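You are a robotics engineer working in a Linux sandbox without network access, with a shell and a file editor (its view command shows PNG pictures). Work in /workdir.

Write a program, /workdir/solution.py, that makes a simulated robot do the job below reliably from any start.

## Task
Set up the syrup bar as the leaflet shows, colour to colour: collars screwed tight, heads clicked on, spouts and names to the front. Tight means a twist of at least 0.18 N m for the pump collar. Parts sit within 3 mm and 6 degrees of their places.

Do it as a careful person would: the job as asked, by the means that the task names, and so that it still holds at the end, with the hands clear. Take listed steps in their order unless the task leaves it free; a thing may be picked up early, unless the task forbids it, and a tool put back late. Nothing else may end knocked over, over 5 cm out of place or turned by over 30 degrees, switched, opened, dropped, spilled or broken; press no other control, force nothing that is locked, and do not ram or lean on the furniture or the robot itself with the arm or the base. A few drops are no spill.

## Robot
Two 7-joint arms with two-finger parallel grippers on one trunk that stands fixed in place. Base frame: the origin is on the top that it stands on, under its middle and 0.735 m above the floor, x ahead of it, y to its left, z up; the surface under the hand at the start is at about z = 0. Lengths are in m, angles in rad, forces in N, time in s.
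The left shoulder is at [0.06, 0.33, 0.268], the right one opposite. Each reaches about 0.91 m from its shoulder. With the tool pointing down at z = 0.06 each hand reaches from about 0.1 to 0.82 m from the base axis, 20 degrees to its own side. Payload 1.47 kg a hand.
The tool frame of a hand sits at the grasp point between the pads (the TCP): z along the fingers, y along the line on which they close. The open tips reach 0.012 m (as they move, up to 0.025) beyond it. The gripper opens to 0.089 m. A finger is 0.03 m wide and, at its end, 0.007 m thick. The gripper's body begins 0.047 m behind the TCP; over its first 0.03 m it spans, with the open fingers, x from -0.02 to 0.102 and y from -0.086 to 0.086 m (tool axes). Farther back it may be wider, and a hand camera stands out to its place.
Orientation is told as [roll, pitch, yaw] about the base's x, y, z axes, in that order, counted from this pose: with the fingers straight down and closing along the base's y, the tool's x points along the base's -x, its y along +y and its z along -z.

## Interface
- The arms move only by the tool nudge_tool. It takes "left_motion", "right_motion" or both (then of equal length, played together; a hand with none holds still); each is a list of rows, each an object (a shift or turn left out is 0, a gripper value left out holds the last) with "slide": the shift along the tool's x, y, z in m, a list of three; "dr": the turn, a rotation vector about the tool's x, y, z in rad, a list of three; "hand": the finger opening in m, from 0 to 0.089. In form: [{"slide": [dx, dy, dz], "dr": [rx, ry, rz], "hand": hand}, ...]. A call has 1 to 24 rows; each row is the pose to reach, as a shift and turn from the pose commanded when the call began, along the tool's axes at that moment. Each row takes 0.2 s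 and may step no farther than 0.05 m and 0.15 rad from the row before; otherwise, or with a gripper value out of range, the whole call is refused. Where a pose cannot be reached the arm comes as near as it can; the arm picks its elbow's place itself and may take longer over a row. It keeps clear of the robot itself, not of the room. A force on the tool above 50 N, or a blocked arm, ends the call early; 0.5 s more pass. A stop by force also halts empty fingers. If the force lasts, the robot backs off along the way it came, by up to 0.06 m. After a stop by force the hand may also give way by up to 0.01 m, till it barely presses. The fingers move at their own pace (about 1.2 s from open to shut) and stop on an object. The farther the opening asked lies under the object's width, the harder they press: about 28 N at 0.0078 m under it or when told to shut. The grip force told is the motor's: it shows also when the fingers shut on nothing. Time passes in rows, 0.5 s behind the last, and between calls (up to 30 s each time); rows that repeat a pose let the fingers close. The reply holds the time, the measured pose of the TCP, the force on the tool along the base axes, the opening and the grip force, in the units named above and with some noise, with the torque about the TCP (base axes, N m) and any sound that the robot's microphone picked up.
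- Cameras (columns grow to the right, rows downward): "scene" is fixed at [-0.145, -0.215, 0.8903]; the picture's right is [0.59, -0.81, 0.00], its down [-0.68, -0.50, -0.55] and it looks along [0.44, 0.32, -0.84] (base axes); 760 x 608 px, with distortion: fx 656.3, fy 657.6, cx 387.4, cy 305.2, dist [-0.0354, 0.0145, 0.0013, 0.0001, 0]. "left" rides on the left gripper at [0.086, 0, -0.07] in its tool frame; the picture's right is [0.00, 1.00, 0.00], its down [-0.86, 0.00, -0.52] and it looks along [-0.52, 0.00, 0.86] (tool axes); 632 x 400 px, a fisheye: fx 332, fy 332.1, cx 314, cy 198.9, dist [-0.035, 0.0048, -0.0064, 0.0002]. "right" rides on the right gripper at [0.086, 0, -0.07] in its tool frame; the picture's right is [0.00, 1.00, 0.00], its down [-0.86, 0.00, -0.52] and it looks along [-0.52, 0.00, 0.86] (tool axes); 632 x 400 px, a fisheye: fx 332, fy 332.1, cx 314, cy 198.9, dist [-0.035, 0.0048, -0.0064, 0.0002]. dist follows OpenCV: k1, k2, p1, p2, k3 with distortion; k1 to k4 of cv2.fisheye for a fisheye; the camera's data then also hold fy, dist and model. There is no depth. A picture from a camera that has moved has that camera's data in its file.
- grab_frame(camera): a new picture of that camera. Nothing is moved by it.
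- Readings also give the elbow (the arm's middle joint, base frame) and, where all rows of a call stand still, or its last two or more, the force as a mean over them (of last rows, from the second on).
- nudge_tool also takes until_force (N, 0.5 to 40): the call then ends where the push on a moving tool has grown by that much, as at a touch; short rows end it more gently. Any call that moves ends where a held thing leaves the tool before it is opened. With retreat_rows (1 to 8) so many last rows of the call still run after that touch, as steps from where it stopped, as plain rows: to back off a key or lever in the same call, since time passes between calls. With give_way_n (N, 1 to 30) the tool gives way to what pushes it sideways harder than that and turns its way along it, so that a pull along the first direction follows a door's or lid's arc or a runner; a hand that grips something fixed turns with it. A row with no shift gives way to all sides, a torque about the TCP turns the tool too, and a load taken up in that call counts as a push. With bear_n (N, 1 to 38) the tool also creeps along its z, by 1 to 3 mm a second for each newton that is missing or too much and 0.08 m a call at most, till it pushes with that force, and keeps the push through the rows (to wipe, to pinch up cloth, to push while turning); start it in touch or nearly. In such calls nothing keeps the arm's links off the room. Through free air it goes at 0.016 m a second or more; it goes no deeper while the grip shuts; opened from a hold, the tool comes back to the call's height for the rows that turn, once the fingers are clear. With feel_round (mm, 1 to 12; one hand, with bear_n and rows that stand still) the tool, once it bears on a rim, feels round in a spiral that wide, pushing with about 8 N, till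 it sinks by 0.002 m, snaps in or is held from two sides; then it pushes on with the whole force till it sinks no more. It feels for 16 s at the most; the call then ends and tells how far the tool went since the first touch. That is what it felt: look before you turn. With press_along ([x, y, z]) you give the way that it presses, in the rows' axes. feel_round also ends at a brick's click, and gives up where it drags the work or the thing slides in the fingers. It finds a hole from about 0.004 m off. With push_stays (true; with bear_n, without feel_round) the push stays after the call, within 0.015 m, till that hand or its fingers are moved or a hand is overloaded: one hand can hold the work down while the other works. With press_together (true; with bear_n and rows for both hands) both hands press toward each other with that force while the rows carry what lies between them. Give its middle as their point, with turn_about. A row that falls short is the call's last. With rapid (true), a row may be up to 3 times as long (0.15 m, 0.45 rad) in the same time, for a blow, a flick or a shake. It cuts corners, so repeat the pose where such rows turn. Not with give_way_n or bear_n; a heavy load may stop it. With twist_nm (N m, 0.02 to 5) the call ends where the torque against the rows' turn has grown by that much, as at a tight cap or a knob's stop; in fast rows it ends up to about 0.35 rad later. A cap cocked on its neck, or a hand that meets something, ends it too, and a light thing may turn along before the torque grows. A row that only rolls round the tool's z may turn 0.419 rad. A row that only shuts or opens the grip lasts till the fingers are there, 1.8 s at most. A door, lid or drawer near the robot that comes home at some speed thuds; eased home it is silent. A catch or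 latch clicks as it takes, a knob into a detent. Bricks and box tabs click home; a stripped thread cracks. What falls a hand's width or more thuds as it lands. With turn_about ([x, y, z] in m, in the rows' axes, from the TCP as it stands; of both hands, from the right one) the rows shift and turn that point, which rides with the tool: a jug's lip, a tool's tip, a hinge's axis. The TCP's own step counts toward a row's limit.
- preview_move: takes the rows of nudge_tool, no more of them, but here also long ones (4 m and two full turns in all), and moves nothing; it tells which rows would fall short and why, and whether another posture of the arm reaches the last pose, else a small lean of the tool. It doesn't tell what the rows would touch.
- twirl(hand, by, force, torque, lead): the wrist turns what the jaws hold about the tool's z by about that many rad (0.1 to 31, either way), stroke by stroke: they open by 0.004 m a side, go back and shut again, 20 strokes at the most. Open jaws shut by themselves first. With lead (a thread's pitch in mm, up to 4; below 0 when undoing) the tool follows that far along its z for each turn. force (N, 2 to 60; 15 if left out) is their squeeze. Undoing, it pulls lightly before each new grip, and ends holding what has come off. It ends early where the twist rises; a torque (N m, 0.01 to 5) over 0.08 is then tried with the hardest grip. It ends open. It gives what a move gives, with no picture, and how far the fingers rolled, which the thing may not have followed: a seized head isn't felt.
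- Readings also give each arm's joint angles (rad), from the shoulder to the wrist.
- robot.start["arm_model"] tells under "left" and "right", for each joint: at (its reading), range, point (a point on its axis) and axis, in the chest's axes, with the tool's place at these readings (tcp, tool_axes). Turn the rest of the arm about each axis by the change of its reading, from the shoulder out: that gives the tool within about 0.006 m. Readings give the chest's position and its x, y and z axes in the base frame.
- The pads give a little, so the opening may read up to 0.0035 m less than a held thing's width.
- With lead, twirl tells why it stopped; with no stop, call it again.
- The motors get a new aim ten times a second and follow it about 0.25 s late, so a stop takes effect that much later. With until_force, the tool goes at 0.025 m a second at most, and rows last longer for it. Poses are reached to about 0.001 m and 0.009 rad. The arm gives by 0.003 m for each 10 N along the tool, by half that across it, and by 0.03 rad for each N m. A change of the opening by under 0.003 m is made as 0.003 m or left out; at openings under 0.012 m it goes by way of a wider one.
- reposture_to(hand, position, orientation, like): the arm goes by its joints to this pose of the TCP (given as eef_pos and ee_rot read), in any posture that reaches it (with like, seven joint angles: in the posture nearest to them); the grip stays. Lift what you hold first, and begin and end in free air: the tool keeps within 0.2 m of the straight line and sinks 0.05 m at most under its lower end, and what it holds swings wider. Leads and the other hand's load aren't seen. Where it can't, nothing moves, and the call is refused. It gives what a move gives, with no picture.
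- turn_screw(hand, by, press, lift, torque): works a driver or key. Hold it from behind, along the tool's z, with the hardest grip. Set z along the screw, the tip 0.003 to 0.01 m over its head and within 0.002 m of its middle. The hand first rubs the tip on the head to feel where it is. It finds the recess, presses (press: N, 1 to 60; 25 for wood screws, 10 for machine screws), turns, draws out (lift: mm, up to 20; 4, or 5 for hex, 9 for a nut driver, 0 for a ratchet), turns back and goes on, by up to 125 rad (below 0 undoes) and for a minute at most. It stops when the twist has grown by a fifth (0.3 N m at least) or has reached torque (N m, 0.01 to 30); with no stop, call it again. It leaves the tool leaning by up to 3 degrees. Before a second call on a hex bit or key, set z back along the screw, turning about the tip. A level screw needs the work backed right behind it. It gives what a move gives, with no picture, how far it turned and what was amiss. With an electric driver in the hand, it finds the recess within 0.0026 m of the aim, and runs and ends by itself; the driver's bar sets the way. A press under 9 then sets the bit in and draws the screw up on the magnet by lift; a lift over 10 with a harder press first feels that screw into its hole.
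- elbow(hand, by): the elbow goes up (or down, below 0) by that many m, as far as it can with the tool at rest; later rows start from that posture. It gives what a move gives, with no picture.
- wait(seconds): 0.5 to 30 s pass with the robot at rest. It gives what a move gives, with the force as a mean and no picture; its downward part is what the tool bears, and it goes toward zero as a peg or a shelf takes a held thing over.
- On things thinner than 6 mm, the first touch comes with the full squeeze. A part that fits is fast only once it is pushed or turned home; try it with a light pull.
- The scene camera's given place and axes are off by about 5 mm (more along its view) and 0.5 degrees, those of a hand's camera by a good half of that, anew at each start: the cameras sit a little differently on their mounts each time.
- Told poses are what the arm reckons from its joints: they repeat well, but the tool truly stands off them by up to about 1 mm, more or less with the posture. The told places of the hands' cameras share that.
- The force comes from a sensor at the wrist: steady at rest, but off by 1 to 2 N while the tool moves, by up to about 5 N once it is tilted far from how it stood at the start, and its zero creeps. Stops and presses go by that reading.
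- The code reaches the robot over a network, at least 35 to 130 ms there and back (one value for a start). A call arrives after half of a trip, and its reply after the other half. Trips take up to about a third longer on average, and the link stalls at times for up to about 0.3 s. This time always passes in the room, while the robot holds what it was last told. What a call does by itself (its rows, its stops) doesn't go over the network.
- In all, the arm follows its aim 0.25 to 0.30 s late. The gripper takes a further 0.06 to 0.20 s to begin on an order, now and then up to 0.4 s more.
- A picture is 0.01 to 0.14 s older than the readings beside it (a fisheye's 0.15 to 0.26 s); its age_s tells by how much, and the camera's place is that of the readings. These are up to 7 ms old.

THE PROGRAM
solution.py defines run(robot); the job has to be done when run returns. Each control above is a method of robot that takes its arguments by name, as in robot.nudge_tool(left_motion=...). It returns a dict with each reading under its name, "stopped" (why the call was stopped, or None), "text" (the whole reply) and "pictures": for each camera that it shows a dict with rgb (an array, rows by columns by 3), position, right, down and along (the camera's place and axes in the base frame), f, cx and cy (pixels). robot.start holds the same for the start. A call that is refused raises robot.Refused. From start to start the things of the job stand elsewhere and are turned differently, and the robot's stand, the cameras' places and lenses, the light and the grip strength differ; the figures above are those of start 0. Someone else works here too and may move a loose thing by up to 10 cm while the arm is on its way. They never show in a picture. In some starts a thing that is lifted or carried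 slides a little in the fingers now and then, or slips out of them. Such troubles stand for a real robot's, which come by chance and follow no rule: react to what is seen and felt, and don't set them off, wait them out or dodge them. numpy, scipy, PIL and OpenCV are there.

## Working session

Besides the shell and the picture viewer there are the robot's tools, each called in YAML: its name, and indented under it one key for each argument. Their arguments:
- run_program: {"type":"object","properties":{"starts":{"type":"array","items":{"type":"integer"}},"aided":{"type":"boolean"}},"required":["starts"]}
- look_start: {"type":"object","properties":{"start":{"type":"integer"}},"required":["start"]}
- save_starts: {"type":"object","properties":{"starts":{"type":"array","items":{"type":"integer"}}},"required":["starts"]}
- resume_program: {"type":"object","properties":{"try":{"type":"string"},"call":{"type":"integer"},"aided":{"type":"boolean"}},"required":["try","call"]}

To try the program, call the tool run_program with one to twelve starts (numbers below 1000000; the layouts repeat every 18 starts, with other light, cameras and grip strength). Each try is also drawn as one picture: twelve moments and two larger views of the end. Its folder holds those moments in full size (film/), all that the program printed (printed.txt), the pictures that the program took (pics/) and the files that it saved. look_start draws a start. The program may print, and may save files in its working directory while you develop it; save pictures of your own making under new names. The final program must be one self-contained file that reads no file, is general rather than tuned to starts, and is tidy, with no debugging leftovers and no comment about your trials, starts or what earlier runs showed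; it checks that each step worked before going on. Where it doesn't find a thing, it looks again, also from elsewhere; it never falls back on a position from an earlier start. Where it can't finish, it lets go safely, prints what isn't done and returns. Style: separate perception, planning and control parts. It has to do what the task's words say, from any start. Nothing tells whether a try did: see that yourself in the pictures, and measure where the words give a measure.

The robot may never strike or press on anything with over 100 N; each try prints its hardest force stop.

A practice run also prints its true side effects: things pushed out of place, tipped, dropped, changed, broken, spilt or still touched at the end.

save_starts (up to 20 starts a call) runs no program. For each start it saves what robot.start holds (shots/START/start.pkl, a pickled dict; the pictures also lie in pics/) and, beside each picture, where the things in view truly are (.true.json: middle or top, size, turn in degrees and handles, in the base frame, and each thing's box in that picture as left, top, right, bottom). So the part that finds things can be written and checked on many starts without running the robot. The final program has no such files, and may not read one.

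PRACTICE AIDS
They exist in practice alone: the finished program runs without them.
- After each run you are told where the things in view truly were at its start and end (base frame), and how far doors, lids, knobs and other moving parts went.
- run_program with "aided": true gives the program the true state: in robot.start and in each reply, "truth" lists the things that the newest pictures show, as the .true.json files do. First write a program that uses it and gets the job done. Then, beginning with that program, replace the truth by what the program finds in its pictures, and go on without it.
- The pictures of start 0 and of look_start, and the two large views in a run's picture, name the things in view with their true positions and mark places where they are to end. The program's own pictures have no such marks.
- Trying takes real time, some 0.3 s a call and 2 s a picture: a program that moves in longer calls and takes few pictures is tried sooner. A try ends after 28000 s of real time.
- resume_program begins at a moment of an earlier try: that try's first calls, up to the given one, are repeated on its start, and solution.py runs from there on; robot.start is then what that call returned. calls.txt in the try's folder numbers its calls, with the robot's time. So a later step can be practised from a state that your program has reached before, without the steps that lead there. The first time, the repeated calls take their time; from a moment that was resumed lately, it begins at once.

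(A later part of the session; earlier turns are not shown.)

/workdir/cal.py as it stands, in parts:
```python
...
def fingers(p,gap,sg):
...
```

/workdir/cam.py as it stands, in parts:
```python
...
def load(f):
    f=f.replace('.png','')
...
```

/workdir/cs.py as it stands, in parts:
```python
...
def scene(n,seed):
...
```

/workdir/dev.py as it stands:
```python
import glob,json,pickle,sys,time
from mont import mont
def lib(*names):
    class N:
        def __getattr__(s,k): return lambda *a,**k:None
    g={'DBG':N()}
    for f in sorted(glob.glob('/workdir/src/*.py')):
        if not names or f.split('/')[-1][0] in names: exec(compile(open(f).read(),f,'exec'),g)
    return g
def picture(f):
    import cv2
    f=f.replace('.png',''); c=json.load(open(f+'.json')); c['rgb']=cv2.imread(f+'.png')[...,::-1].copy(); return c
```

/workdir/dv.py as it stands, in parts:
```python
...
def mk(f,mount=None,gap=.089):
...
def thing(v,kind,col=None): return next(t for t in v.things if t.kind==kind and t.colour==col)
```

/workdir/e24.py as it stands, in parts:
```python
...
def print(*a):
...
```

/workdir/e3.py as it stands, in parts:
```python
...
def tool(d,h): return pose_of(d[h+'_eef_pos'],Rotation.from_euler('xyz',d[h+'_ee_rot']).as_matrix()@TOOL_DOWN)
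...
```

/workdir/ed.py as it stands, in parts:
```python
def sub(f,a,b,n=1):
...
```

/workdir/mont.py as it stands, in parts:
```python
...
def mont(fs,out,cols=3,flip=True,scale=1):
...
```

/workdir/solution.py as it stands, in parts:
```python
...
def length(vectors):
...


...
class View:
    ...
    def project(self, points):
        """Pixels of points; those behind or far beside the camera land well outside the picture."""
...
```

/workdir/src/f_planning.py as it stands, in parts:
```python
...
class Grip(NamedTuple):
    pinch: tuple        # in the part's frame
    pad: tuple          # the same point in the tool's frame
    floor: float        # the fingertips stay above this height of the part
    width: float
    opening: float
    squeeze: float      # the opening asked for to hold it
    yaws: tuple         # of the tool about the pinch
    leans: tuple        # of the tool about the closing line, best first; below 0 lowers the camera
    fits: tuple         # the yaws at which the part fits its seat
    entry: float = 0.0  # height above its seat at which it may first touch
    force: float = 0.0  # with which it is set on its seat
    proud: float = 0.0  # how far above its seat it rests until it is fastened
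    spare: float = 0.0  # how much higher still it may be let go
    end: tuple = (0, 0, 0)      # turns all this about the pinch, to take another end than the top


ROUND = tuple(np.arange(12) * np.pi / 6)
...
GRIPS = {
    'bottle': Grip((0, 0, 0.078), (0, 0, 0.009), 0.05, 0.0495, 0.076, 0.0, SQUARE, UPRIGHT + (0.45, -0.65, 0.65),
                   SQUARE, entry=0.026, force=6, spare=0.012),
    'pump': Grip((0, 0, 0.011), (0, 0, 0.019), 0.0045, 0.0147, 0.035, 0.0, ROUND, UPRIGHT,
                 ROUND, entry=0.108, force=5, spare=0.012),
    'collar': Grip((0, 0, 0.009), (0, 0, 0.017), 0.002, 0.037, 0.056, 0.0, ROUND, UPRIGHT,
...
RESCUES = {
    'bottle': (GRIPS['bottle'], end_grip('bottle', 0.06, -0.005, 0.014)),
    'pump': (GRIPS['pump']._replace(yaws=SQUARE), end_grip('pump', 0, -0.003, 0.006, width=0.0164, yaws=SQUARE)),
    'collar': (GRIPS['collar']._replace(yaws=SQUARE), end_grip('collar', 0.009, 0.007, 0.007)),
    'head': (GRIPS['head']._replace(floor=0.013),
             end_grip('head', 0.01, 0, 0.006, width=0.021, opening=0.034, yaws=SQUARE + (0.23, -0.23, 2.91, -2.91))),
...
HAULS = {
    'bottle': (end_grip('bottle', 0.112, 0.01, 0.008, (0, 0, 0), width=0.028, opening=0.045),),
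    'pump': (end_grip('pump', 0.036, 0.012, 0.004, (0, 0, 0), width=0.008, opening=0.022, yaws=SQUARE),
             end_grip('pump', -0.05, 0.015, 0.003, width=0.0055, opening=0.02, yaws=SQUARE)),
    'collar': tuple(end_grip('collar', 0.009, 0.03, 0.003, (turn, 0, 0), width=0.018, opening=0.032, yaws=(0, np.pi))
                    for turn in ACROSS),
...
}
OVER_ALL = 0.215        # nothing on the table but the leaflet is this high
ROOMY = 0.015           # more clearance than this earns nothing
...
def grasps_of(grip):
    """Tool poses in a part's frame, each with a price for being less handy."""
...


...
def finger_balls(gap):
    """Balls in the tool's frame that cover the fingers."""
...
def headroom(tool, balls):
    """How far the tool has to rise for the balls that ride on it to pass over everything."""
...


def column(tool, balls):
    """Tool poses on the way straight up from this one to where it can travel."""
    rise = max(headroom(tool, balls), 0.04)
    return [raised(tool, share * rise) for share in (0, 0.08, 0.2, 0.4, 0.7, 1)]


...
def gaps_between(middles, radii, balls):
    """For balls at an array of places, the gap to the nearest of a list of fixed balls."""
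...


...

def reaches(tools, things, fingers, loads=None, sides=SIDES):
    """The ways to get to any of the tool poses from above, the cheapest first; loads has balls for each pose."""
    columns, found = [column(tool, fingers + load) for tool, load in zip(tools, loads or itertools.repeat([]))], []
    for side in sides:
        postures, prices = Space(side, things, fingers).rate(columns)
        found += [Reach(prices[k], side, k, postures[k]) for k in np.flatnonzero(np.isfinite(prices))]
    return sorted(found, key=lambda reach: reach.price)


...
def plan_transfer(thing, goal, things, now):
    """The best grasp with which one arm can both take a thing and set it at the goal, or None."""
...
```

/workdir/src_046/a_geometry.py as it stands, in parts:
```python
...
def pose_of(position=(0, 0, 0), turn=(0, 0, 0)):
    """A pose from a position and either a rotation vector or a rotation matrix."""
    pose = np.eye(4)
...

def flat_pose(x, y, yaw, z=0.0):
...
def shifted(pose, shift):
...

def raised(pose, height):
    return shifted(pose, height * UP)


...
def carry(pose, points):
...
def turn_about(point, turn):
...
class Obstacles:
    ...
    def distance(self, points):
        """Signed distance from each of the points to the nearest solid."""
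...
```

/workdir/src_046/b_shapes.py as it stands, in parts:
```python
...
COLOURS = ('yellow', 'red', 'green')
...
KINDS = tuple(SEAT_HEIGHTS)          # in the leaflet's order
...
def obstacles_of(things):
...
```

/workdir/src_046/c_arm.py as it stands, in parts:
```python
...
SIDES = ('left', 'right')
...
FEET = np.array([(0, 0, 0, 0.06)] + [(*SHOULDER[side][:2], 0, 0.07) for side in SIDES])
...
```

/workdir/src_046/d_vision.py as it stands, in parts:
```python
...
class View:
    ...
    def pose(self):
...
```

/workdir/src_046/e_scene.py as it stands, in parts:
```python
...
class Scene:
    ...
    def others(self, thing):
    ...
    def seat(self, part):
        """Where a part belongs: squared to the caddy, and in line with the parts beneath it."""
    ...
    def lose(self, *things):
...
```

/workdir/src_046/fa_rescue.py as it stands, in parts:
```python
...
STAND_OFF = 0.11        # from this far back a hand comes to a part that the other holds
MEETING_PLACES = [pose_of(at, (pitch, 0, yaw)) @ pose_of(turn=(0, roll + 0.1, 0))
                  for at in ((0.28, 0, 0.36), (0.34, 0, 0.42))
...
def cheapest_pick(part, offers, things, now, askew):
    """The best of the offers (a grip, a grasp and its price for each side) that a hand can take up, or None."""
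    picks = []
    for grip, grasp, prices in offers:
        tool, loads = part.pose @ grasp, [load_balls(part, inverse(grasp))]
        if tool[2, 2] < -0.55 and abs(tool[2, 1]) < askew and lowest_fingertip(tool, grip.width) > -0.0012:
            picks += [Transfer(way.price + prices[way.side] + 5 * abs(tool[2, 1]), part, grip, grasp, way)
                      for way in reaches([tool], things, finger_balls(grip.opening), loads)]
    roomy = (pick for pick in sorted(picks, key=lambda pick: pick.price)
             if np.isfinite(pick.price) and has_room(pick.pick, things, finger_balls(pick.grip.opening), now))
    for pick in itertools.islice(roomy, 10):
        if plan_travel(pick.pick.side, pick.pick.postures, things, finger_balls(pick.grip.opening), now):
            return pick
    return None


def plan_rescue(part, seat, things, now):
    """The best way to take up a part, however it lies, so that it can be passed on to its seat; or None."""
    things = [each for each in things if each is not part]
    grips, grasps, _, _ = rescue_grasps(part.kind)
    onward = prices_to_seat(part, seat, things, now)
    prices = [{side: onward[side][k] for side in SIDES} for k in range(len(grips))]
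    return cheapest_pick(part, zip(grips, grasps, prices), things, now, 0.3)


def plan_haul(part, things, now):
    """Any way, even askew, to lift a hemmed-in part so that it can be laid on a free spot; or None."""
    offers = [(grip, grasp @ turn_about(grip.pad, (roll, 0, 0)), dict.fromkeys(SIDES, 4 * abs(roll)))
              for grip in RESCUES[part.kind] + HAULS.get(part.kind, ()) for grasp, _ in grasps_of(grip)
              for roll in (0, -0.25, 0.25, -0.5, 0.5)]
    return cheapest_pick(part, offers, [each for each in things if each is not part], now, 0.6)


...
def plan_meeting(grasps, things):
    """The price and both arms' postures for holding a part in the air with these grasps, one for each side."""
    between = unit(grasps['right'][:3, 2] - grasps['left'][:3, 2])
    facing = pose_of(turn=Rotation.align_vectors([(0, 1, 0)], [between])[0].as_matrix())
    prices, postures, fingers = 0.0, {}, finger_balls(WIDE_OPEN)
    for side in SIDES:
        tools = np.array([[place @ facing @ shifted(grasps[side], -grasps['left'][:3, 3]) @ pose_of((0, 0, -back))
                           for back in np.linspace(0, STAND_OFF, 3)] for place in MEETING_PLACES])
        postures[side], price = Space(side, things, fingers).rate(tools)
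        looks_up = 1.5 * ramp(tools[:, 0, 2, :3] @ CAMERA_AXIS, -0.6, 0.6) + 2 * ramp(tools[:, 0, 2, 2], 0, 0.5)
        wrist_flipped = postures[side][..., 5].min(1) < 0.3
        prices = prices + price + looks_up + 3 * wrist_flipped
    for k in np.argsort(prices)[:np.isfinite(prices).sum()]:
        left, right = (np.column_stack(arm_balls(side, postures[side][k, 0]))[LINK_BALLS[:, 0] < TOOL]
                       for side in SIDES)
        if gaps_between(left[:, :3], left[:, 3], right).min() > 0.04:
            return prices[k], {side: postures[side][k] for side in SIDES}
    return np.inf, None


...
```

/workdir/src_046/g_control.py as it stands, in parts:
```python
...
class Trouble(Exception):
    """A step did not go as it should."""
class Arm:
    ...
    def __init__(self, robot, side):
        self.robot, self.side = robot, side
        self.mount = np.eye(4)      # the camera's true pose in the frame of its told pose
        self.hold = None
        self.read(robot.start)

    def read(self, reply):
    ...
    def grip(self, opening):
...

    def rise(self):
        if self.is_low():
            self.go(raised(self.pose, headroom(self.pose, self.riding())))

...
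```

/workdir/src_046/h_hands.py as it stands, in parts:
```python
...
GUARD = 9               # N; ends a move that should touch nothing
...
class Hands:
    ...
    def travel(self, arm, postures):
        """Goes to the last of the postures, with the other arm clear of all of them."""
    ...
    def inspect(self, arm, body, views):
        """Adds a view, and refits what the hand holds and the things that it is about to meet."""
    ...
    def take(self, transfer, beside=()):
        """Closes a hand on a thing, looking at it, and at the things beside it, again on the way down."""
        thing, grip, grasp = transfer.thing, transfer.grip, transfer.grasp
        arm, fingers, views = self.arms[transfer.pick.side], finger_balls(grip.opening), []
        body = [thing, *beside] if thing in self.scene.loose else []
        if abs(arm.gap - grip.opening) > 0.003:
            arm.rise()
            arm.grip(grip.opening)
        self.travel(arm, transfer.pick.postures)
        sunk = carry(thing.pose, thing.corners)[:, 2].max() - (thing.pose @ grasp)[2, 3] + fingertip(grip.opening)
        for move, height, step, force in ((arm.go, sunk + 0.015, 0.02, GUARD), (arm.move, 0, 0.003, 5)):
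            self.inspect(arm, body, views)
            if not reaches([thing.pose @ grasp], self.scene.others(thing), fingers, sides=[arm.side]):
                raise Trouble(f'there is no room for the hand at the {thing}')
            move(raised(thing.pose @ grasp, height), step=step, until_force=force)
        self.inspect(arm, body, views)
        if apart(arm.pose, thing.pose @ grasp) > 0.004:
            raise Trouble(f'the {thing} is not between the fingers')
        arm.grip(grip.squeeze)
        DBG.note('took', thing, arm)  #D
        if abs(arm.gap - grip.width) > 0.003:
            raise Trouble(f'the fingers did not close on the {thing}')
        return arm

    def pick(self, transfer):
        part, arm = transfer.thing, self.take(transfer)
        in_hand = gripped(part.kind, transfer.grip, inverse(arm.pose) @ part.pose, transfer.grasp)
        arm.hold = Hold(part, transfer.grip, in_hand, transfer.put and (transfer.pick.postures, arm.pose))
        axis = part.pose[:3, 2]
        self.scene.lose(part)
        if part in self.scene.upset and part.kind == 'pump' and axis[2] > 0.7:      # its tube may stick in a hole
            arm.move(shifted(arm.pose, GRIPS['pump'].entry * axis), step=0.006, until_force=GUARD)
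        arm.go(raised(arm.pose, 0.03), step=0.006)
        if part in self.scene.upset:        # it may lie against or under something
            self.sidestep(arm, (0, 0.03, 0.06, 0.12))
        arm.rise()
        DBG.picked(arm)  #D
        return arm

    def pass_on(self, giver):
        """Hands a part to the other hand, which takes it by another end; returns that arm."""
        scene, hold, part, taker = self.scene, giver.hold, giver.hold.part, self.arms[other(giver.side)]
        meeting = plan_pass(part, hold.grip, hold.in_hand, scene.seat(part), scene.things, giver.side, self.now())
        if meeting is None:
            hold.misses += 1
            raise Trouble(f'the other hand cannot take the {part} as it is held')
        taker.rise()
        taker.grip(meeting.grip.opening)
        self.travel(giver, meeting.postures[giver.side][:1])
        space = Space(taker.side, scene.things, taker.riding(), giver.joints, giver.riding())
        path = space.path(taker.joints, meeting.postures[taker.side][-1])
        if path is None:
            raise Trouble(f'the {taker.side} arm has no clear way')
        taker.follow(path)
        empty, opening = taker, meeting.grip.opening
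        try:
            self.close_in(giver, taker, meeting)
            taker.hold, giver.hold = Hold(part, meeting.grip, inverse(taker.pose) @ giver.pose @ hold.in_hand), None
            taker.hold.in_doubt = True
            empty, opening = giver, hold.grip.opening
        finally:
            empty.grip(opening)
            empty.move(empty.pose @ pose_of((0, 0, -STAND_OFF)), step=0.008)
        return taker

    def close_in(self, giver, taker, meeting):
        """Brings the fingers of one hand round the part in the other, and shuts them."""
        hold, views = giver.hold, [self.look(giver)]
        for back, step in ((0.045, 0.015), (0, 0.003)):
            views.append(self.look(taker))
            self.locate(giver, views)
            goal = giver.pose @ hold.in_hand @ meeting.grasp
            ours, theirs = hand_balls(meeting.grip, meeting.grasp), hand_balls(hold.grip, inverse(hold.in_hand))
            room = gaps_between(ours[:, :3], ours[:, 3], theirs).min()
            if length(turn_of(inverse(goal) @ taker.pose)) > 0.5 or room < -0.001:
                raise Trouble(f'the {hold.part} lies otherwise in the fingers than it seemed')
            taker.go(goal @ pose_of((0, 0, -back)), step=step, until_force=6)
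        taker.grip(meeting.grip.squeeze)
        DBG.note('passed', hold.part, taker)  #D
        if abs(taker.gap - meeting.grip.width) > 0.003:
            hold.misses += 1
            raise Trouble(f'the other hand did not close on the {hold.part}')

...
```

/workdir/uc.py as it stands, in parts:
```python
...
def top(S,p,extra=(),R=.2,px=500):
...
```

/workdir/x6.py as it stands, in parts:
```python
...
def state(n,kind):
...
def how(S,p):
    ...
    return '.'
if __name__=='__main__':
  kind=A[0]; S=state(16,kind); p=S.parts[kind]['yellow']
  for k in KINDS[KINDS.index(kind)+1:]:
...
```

```bash
cd /workdir && cat > x7.py <<'E'
import sys; B=sys.argv[1:]
exec(open('x6.py').read().split("if __name__=='__main__':\n  kind")[0])
kind=B[0]; S=state(16,kind); p=S.parts[kind]['yellow']
for k in KINDS[KINDS.index(kind)+1:]:
    for c in COLOURS: S.parts[k][c].pose=None
old=HAULS[kind]; new=old+(GRIPS[kind]._replace(leans=(0,-.3,.3,-.55,.55,-.75,.75)),)
R={'collar':.0185,'head':.013,'bottle':.03}[kind]
for (cx,cy,r0) in ((0,0,.055),(.06,.33,.065)):
  for g in (.004,.014,.028):
    row=''
    for a in np.radians(np.arange(-90 if cy else 0,91,30 if cy else 20)):
      for yaw in ((0,) if kind=='collar' else (a+np.pi/2,a+np.pi/4,a) if kind=='head' else (a,a+.78)):
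        p.pose=flat_pose(cx+(r0+R+g)*np.cos(a),cy+(r0+R+g)*np.sin(a),yaw)
        HAULS[kind]=old; h=how(S,p)
        if h=='.': HAULS[kind]=new; h='N' if plan_haul(p,S.things,now) else '.'
        row+=h
      row+=' '
    print(kind,cy,g,row,flush=True)
if kind=='collar':
    p.pose=flat_pose(.085,-.019,0); HAULS[kind]=new; t=plan_haul(p,S.things,now); print(t and (t.price,t.pick.side,(p.pose@t.grasp)[:3,:3]))
E
export OMP_NUM_THREADS=1 OPENBLAS_NUM_THREADS=1; time ( (python3 x7.py collar; python3 x7.py bottle) > /tmp/a.txt & python3 x7.py head > /tmp/b.txt; wait); cat /tmp/a.txt /tmp/b.txt; python3 - <<'E'
import cv2
im=cv2.imread('/workdir/runs/046_start268/pics/430_right.png')[::-1,::-1]
a=cv2.resize(im[150:310,420:620],None,fx=4,fy=4,interpolation=cv2.INTER_CUBIC)
im=cv2.imread('/workdir/start0/pics/000_scene.png')
b=cv2.resize(im[390:603,100:366],(800,640),interpolation=cv2.INTER_CUBIC)
cv2.imwrite('/workdir/v/a.png',(255*(cv2.hconcat([a,b])/255.)**.6).astype('uint8'))
E
```

```text
collar 0 0.004 . . . . . 
collar 0 0.014 . . t t t 
collar 0 0.028 t t t t t 
collar 0.33 0.004 N t t N N N N 
collar 0.33 0.014 t t t t t t t 
collar 0.33 0.028 t t t t t t t 
None
bottle 0 0.004 th hh hh tt th 
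bottle 0 0.014 th th tt tt tt 
bottle 0 0.028 th th tt tt tt 
bottle 0.33 0.004 th th th th th th th 
bottle 0.33 0.014 tt tt tt tt tt tt tt 
bottle 0.33 0.028 tt tt tt tt tt tt tt 
head 0 0.004 ... ... ... ... ... 
head 0 0.014 ... ... ... ... t.. 
head 0 0.028 ... ... t.. tt. tt. 
head 0.33 0.004 ... ... ... ... ... ... ... 
head 0.33 0.014 h.. t.. t.. h.. h.. h.. h.. 
head 0.33 0.028 tt. tt. tt. tt. tt. tt. tt. 
real	7m28.501s
user	8m59.957s
sys	0m1.318s
```

View /workdir/v/a.png

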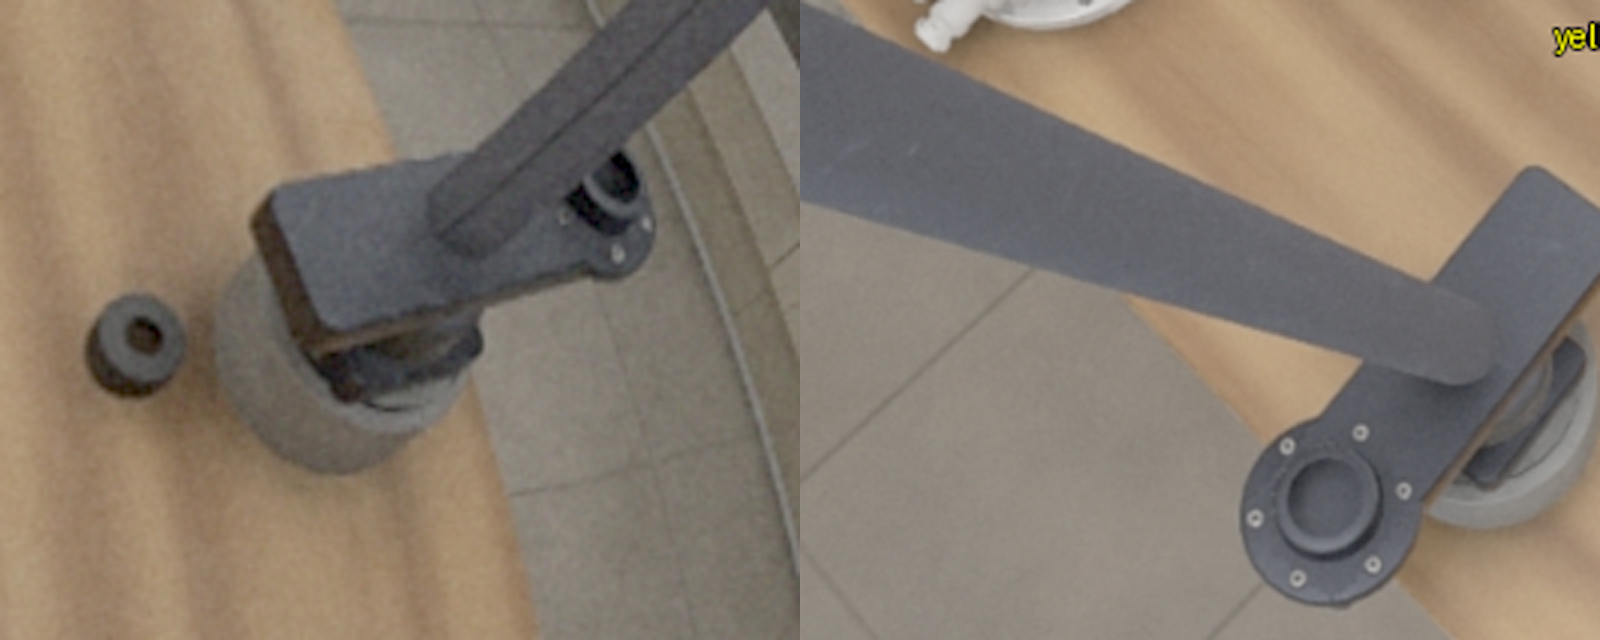

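```bash
cd /workdir && cmp solution.py solution_046.txt; cat > x8.py <<'E'
from dv import *
import glob
fs=sorted(glob.glob('runs/046_start268/pics/*t.png')+glob.glob('runs/046_start264/pics/*t.png')+glob.glob('runs/046_start261/pics/*t.png')); C=[]
P=np.array([[.03,0,.06]])
for f in fs:
    v=mk(f); px=v.project(P)[0]; d=length(v.pose[:3,3]-P[0])
    if 70<px[0]<560 and 60<px[1]<300 and (P[0]-v.pose[:3,3])@v.pose[:3,2]>0: C.append((d,f,v,px))
C.sort(key=lambda c:c[0]); out=[]; used=[]
for d,f,v,px in C:
    if any(length(v.pose[:3,3]-u)<.09 for u in used): continue
    used.append(v.pose[:3,3]); s=int(round(d*14))+1; h=250//s
    im=(255*(v.raw[...,::-1]/255.)**.55).astype(np.uint8); im=cv2.copyMakeBorder(im,200,200,200,200,0)
    x0,y0=int(px[0])-h,int(px[1])-h; im=cv2.resize(im[y0+200:y0+200+2*h,x0+200:x0+200+2*h],(500,500),interpolation=cv2.INTER_CUBIC); k=500/(2*h)
    def line(W,c,closed=True): cv2.polylines(im,[((v.project(np.array(W,float))+.5-(x0,y0))*k).astype(np.int32)],closed,c,1,cv2.LINE_AA)
    X,Y,Z0,Z1,R,H=map(float,sys.argv[1:7]); a=np.linspace(0,6.3,40)
    for z in (Z0,Z1): line([(X,Y,z),(X,-Y,z),(-.04,-Y,z),(-.04,Y,z)],(0,255,255))
    for z in (0,H): line(np.c_[R*np.cos(a),R*np.sin(a),0*a+z],(255,0,255))
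    im=im[::-1,::-1].copy(); cv2.putText(im,str((v.pose[:3,3]*1000).round()),(5,15),0,.5,(255,255,255),1); out.append(im)
    if len(out)==6: break
mont(out,'v/a.png',3,False,1)
E
python3 x8.py .055 .028 .075 .088 .05 .04
```

```text
(no output)
```

View /workdir/v/a.png

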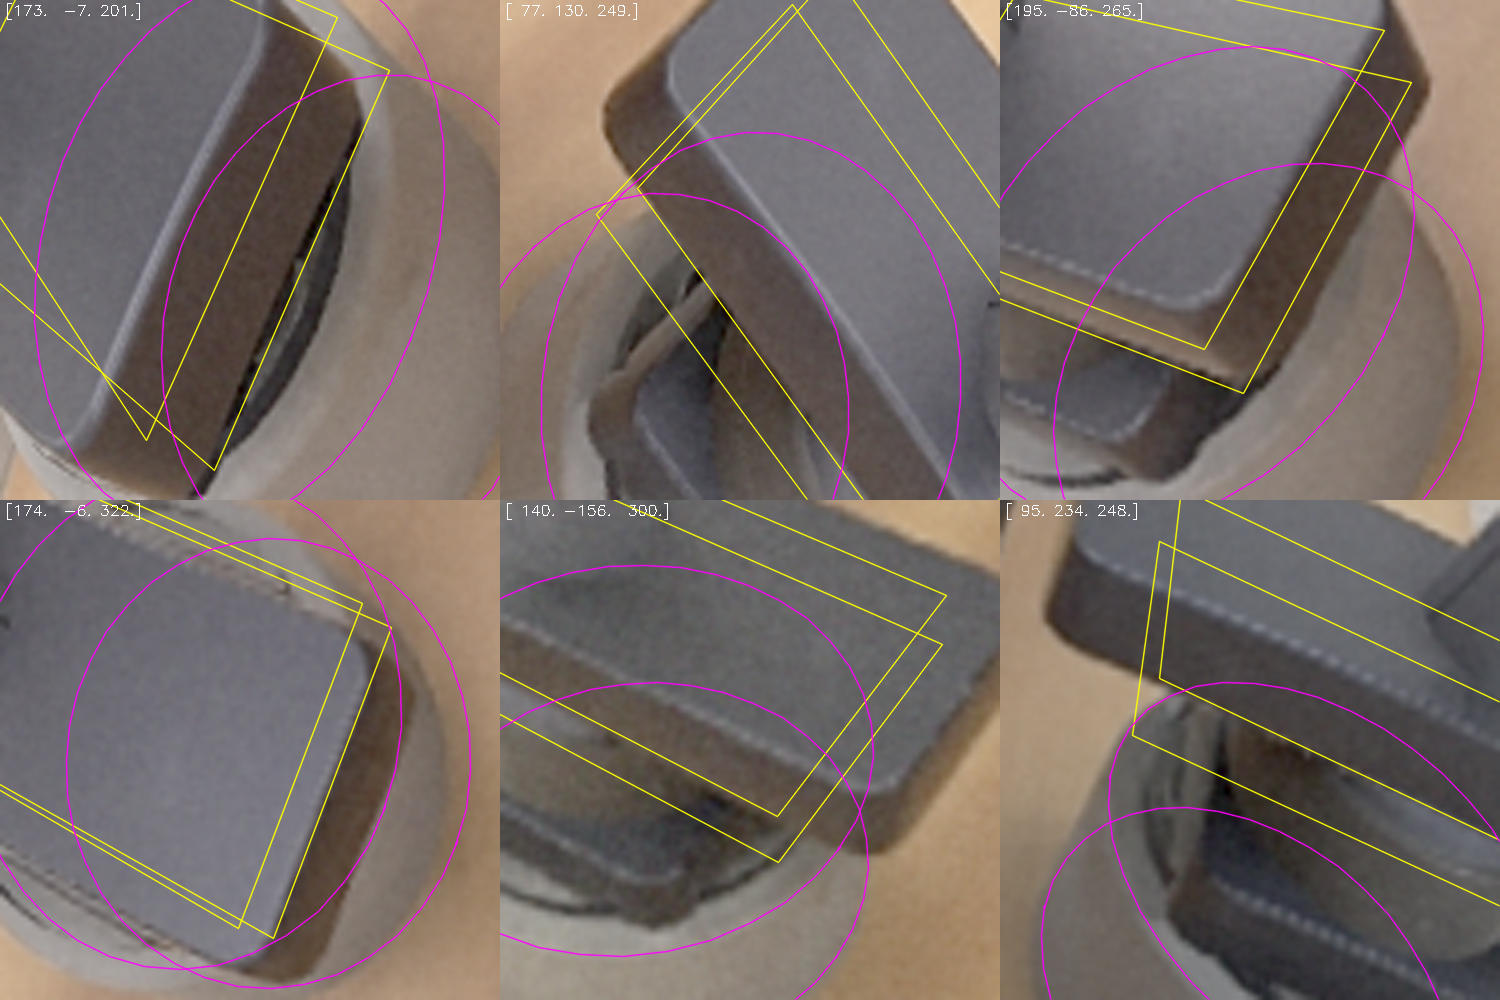

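```bash
cd /workdir && sed -i 's/s=int(round(d\*14))+1; h=250\/\/s/h=int(332*.085\/d)/' x8.py && python3 x8.py .069 .031 .09 .106 .051 .05
```

```text
(no output)
```

View /workdir/v/a.png

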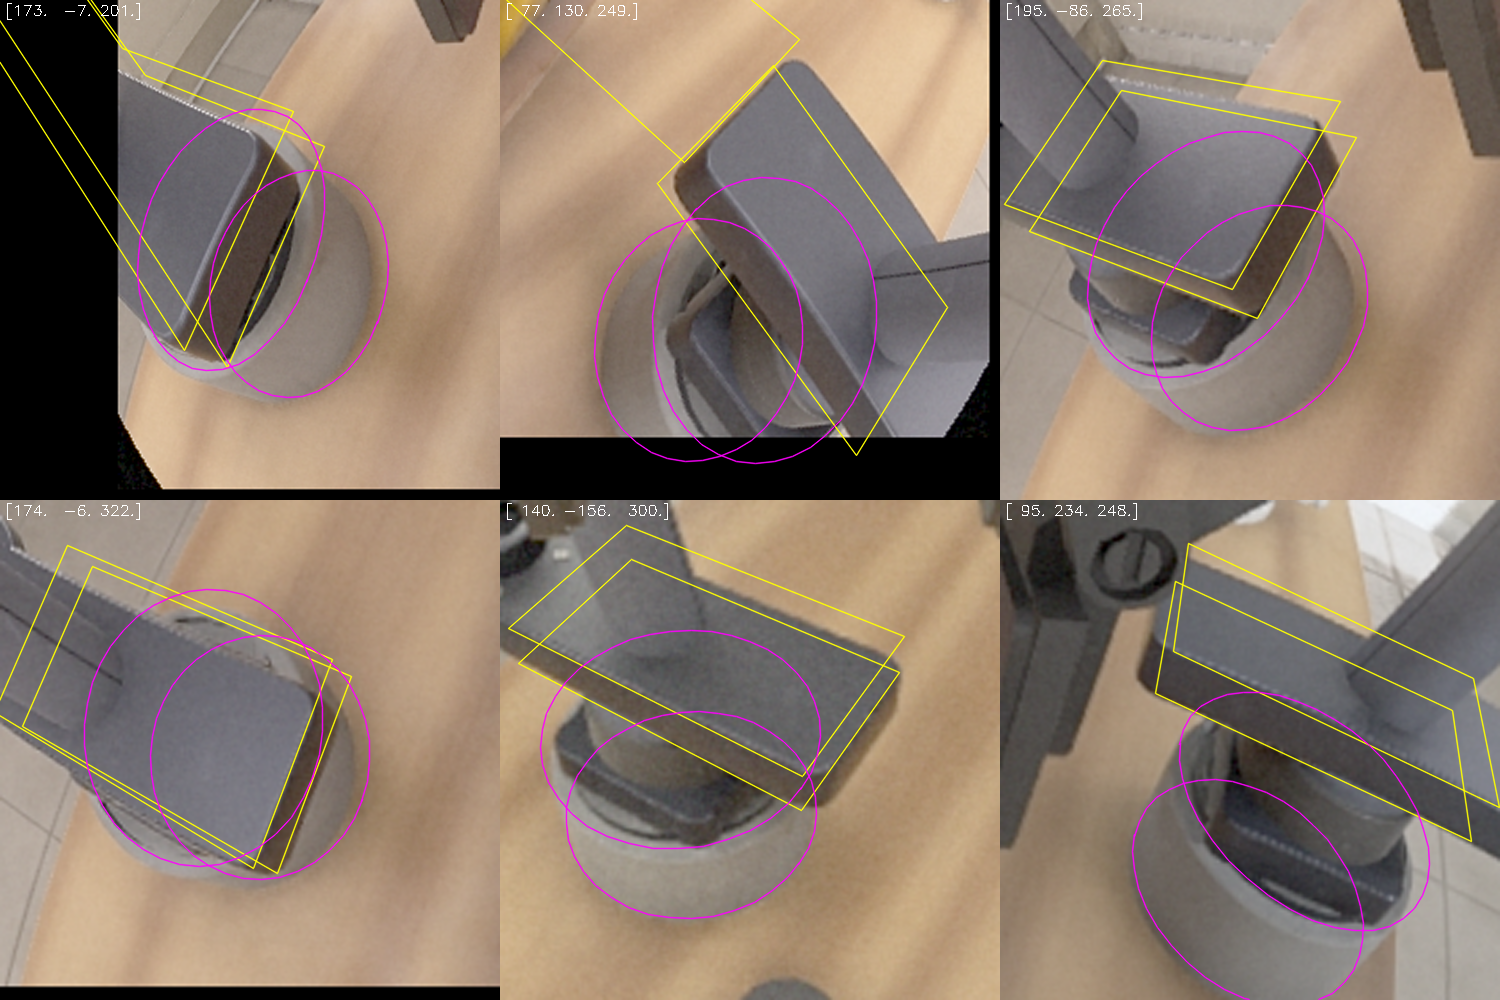

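```bash
cd /workdir && cat > x9.py <<'E'
import sys; B=sys.argv[1:]
exec(open('x6.py').read().split("if __name__=='__main__':\n  kind")[0])
rng=np.random.default_rng(int(B[0])); t0=time.time(); N=0; C=[]
while time.time()-t0<420:
    n=int(rng.integers(18)); kind=str(rng.choice(['bottle','collar','collar','head','head'])); c=str(rng.choice(COLOURS))
    P0=scene(n,0).parts[kind][c].pose; S=state(n,kind); p=S.parts[kind][c]; ob=obstacles_of(S.others(p))
    for _ in range(50):
        a=rng.uniform(0,2*np.pi); d=rng.uniform(.04,.1); P=shifted(P0,(d*np.cos(a),d*np.sin(a),0)); w=carry(P,p.corners)
        if ob.distance(w).min()>.005 and gaps_between(w*[1,1,0],0,FEET).min()>-.003 and w[:,0].min()>0: break
    p.pose=P; N+=1
    if not plan_transfer(p,S.seat(p),S.things,now): C.append((n,kind,c,P))
pickle.dump((N,C),open(f'mc{B[0]}.pkl','wb')); print(N,len(C))
E
export OMP_NUM_THREADS=1 OPENBLAS_NUM_THREADS=1; (python3 x9.py 1 & python3 x9.py 2; wait)
```

```text
1487 53
1512 52
```

```bash
cd /workdir && cat > x10.py <<'E'
import sys; B=sys.argv[1:]
exec(open('x6.py').read().split("if __name__=='__main__':\n  kind")[0])
N,C=pickle.load(open(B[0],'rb')); D=[]
for n,kind,c,P in C:
    S=state(n,kind); p=S.parts[kind][c]; p.pose=P; t=plan_haul(p,S.things,now)
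    if not t: D.append((n,kind,c,P))
    elif len(B)>2: print(n,kind,P[:2,3].round(3),'price %.1f'%t.price,t.pick.side,'width',t.grip.width,getattr(t.grip,'run_in',0),(P@t.grasp)[2,:3])
pickle.dump((N,D),open(B[1],'wb')); print(N,len(C),len(D))
E
cat > x11.py <<'E'
import sys; B=sys.argv[1:]
exec(open('x6.py').read().split("if __name__=='__main__':\n  kind")[0])
from uc import top
ims=[]
for f in B:
  for n,kind,c,P in pickle.load(open(f,'rb'))[1]:
    S=state(n,kind); p=S.parts[kind][c]; p.pose=P; ims.append(top(S,p,R=.12,px=250))
mont(ims[:42],'v/a.png',7,False,.9); print(len(ims))
E
export OMP_NUM_THREADS=1 OPENBLAS_NUM_THREADS=1; time (python3 x10.py mc1.pkl d1.pkl & python3 x10.py mc2.pkl d2.pkl; wait); python3 x11.py d1.pkl d2.pkl
```

```text
1512 52 34
1487 53 33
67
real	1m27.028s
user	2m49.795s
sys	0m0.147s
```

View /workdir/v/a.png

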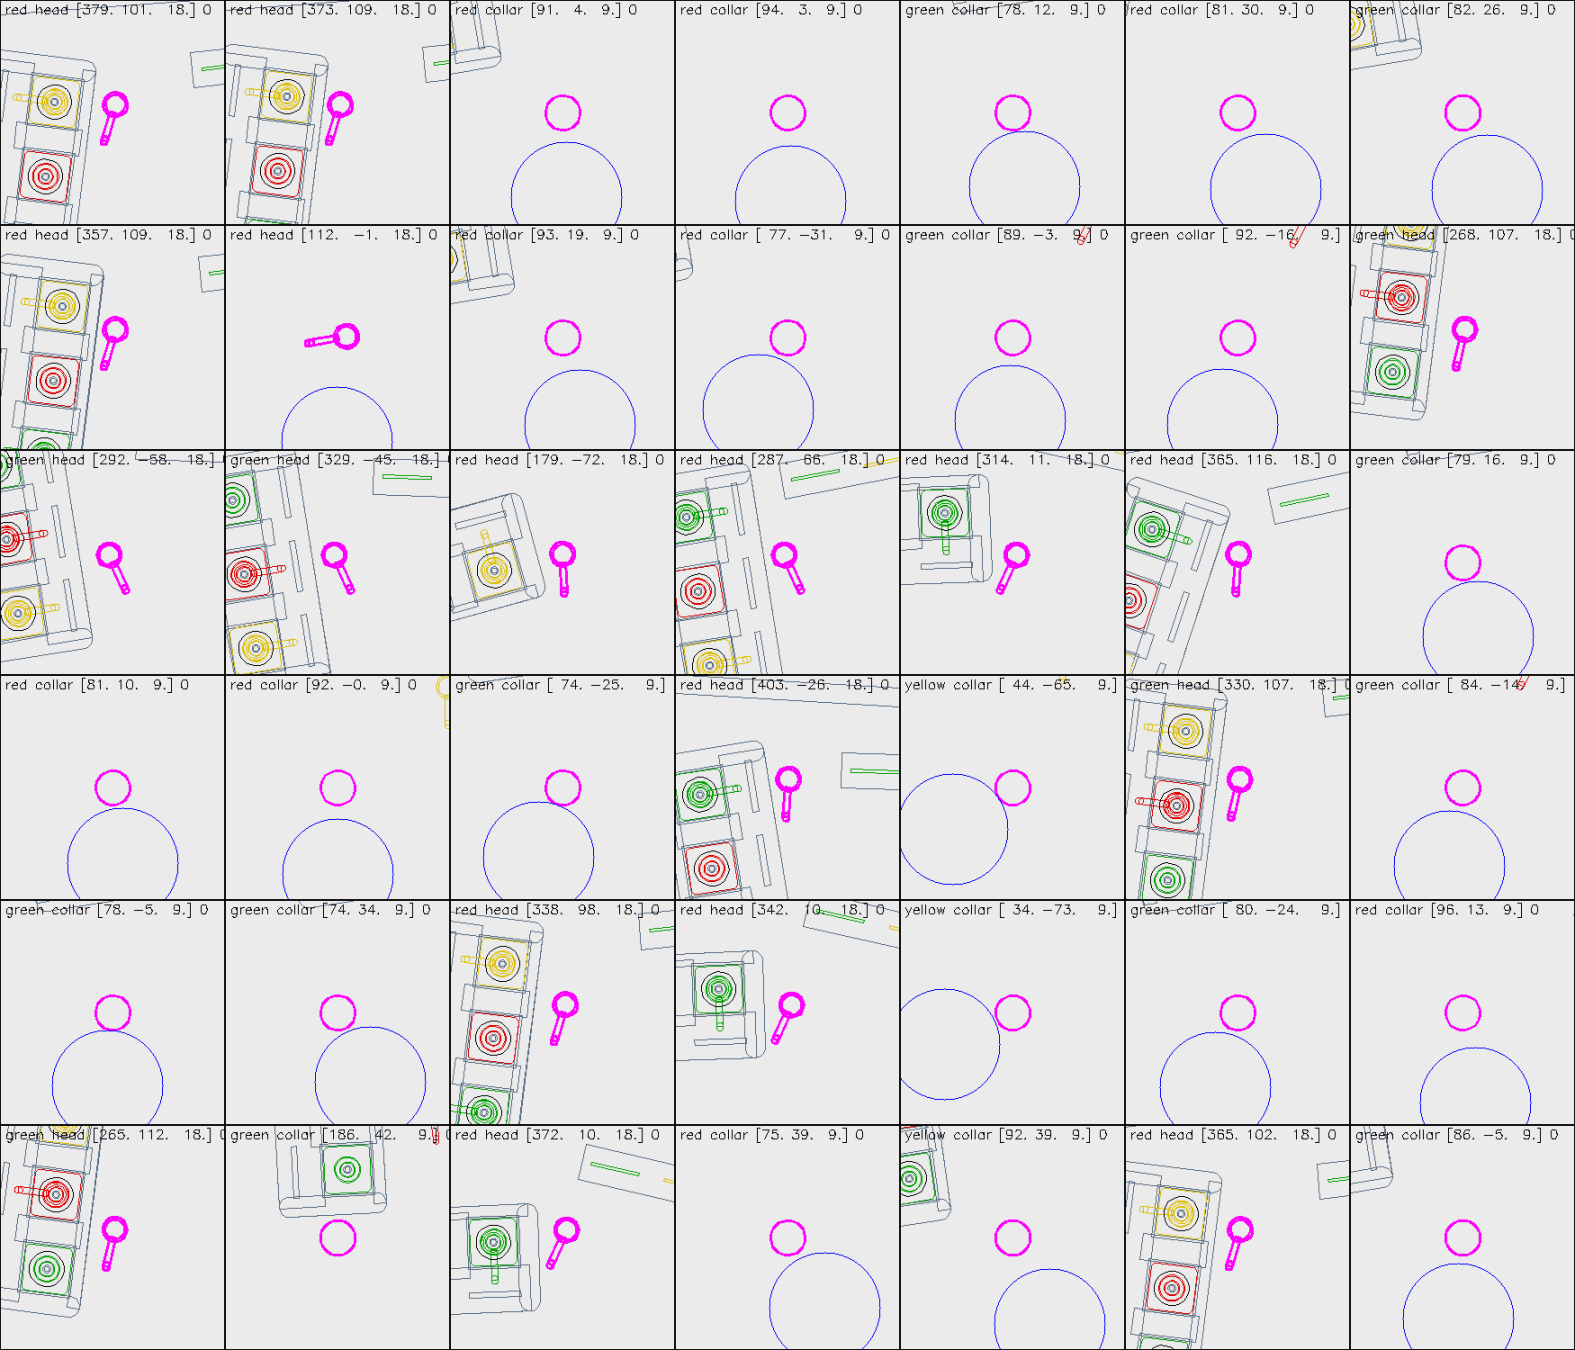

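```bash
cd /workdir && grep -n "def raised" -B8 -A6 src/a_geometry.py; grep -n "pose_of((0, 0, -" src/*.py; python3 - <<'E'
from ed import *
P='src/f_planning.py'; R='src/fa_rescue.py'
sub('a','def raised(','''def backed(tool, distance):
    """A tool pose drawn back along the fingers."""
    return shifted(tool, -distance * tool[:3, 2])


def raised(''')
sub(P,'''to take another end than the top
''','''to take another end than the top
    run_in: float = 0.0         # for this last stretch the hand comes along its fingers instead of straight down
''')
sub(P,'''def column(tool, balls):
    """Tool poses on the way straight up from this one to where it can travel."""
    rise = max(headroom(tool, balls), 0.04)
    return [raised(tool, share * rise) for share in (0, 0.08, 0.2, 0.4, 0.7, 1)]
''','''def column(tool, balls, run_in):
    """Tool poses on the way from this one, back by the run-in and then straight up, to where it can travel."""
    *slant, foot = [backed(tool, back) for back in np.linspace(0, run_in, 4 if run_in else 1)]
    rise = max(headroom(foot, balls), 0.04)
    return slant + [raised(foot, share * rise) for share in (0, 0.08, 0.2, 0.4, 0.7, 1)]
''')
sub(P,'def reaches(tools, things, fingers, loads=None, sides=SIDES):','def reaches(tools, things, fingers, loads=None, sides=SIDES, run_in=0.0):')
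sub(P,'''    columns, found = [column(tool, fingers + load) for tool, load in zip(tools, loads or itertools.repeat([]))], []
''','''    columns = [column(tool, fingers + load, run_in) for tool, load in zip(tools, loads or itertools.repeat([]))]
    found = []
''')
sub(P,'''OVER_ALL = 0.215''','''# And for parts that stand there: grips that lean far over, a head's from its back to the tip of its spout.
FAR_OVER = (0, -0.3, 0.3, -0.55, 0.55, -0.75, 0.75)
HAULS['collar'] += (GRIPS['collar']._replace(leans=FAR_OVER, opening=0.05),)
HAULS['head'] += (Grip((0, -0.016, 0.016), (0, 0, 0.008), 0.003, 0.057, 0.072, 0.051, (0, np.pi), FAR_OVER, ()),)
OVER_ALL = 0.215''')
sub(R,"finger_balls(grip.opening), loads)]","finger_balls(grip.opening), loads, run_in=grip.run_in)]")
sub(R,'''    offers = [(grip, grasp @ turn_about(grip.pad, (roll, 0, 0)), dict.fromkeys(SIDES, 4 * abs(roll)))
              for grip in RESCUES[part.kind] + HAULS.get(part.kind, ()) for grasp, _ in grasps_of(grip)
              for roll in (0, -0.25, 0.25, -0.5, 0.5)]
    return cheapest_pick(part, offers, [each for each in things if each is not part], now, 0.6)
''','''    things = [each for each in things if each is not part]
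    offers = [(grip, grasp @ turn_about(grip.pad, (roll, 0, 0)), dict.fromkeys(SIDES, 4 * abs(roll)))
              for grip in RESCUES[part.kind] + HAULS[part.kind] for grasp, _ in grasps_of(grip)
              for roll in (0, -0.25, 0.25, -0.5, 0.5)]
    slanting = [(grip._replace(run_in=RUN_IN), grasp, prices) for grip, grasp, prices in offers]
    return cheapest_pick(part, offers, things, now, 0.6) or cheapest_pick(part, slanting, things, now, 0.6)
''')
sub(R,'''MEETING_PLACES = [''','''RUN_IN = 0.06           # and from this far to one that lies under something
MEETING_PLACES = [''')
sub(R,'''[[place @ facing @ shifted(grasps[side], -grasps['left'][:3, 3]) @ pose_of((0, 0, -back))''','''[[backed(place @ facing @ shifted(grasps[side], -grasps['left'][:3, 3]), back)''')
sub('h','empty.pose @ pose_of((0, 0, -STAND_OFF))','backed(empty.pose, STAND_OFF)')
sub('h','goal @ pose_of((0, 0, -back))','backed(goal, back)')
sub('h','''        for move, height, step, force in ((arm.go, sunk + 0.015, 0.02, GUARD), (arm.move, 0, 0.003, 5)):
            self.inspect(arm, body, views)
            if not reaches([thing.pose @ grasp], self.scene.others(thing), fingers, sides=[arm.side]):
                raise Trouble(f'there is no room for the hand at the {thing}')
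            move(raised(thing.pose @ grasp, height), step=step, until_force=force)
''','''        near = (backed(grasp, grip.run_in), 0) if grip.run_in else (grasp, sunk + 0.015)
        for move, (aim, height), step, force in ((arm.go, near, 0.02, GUARD), (arm.move, (grasp, 0), 0.003, 5)):
            self.inspect(arm, body, views)
            if not reaches([thing.pose @ grasp], self.scene.others(thing), fingers, None, [arm.side], grip.run_in):
                raise Trouble(f'there is no room for the hand at the {thing}')
            arm.way_out = arm.pose if grip.run_in else None
            move(raised(thing.pose @ aim, height), step=step, until_force=force)
''')
sub('h','''        self.scene.lose(part)
        if part in self.scene.upset and part.kind == 'pump' ''','''        self.scene.lose(part)
        arm.back_out()
        if part in self.scene.upset and part.kind == 'pump' ''')
sub('g','''        self.hold = None
        self.read(robot.start)''','''        self.hold = None
        self.way_out = None         # the pose to go back to before rising, if the hand came in on a slant
        self.read(robot.start)''')
sub('g','''    def rise(self):
''','''    def back_out(self):
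        way_out, self.way_out = self.way_out, None
        if way_out is not None:
            self.move(way_out, step=0.006)

    def rise(self):
        self.back_out()
''')
E
python3 build.py; cp solution_046.txt /tmp/keep.py; grep -n "def lib" -A8 dev.py
export OMP_NUM_THREADS=1 OPENBLAS_NUM_THREADS=1; time (python3 x10.py d1.pkl e1.pkl v > /tmp/a.txt & python3 x10.py d2.pkl e2.pkl v > /tmp/b.txt; wait); cat /tmp/a.txt; tail -1 /tmp/b.txt; python3 x11.py e1.pkl e2.pkl
```

```text
28-def flat_pose(x, y, yaw, z=0.0):
29-    return pose_of((x, y, z), (0, 0, yaw))
30-
31-
32-def shifted(pose, shift):
33-    return pose_of(shift) @ pose
34-
35-
36:def raised(pose, height):
37-    return shifted(pose, height * UP)
38-
39-
40-def inverse(pose):
41-    return pose_of(-pose[:3, 3] @ pose[:3, :3], pose[:3, :3].T)
42-
src/fa_rescue.py:102:        tools = np.array([[place @ facing @ shifted(grasps[side], -grasps['left'][:3, 3]) @ pose_of((0, 0, -back))
src/h_hands.py:257:            empty.move(empty.pose @ pose_of((0, 0, -STAND_OFF)), step=0.008)
src/h_hands.py:271:            taker.go(goal @ pose_of((0, 0, -back)), step=step, until_force=6)
2450 lines
3:def lib(*names):
4-    class N:
5-        def __getattr__(s,k): return lambda *a,**k:None
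6-    g={'DBG':N()}
7-    for f in sorted(glob.glob('/workdir/src/*.py')):
8-        if not names or f.split('/')[-1][0] in names: exec(compile(open(f).read(),f,'exec'),g)
9-    return g
10-def picture(f):
11-    import cv2
8 collar [0.09 0.  ] price 1.8 right width 0.037 0.06 [-0.68  0.   -0.73]
17 collar [0.09 0.  ] price 2.2 left width 0.037 0.06 [-0.52  0.   -0.85]
17 collar [0.08 0.03] price 3.2 right width 0.037 0.06 [-0.68  0.   -0.73]
8 collar [0.08 0.03] price 4.5 right width 0.037 0.06 [-0.43  0.   -0.9 ]
14 head [ 0.11 -0.01] price 2.2 right width 0.057 0.0 [-0.52  0.   -0.85]
8 collar [0.09 0.02] price 1.8 right width 0.037 0.06 [-0.68  0.   -0.73]
8 collar [ 0.08 -0.03] price 4.6 left width 0.037 0.06 [-0.68  0.   -0.73]
1 collar [ 0.09 -0.  ] price 2.5 left width 0.037 0.06 [-0.52  0.   -0.85]
1 collar [ 0.09 -0.02] price 2.6 left width 0.037 0.06 [-0.52  0.   -0.85]
17 head [0.28 0.1 ] price 0.0 left width 0.057 0.0 [-0.52  0.   -0.85]
13 head [ 0.3  -0.05] price 0.0 left width 0.057 0.0 [ 0.  0. -1.]
13 head [ 0.34 -0.04] price 1.9 right width 0.057 0.0 [-0.3   0.   -0.96]
9 head [ 0.19 -0.07] price 0.0 left width 0.057 0.0 [-0.3   0.   -0.96]
8 head [0.29 0.07] price 3.4 left width 0.057 0.0 [-0.68  0.   -0.73]
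16 head [0.32 0.01] price 0.0 left width 0.057 0.0 [-0.52  0.   -0.85]
12 collar [ 0.09 -0.  ] price 2.1 right width 0.037 0.06 [-0.68  0.   -0.73]
12 collar [ 0.04 -0.07] price 5.8 left width 0.037 0.06 [-0.43  0.   -0.9 ]
17 head [0.34 0.1 ] price 1.0 left width 0.057 0.0 [-0.68  0.   -0.73]
1 collar [ 0.08 -0.01] price 4.4 left width 0.037 0.06 [-0.68  0.   -0.73]
13 collar [ 0.08 -0.01] price 5.5 left width 0.037 0.06 [-0.43  0.   -0.9 ]
13 collar [0.07 0.03] price 6.3 left width 0.037 0.06 [ 0.52  0.   -0.85]
17 head [0.35 0.1 ] price 0.0 left width 0.057 0.0 [-0.52  0.   -0.85]
1487 33 11
1512 34 8
19
real	1m53.475s
user	3m41.924s
sys	0m0.186s
```

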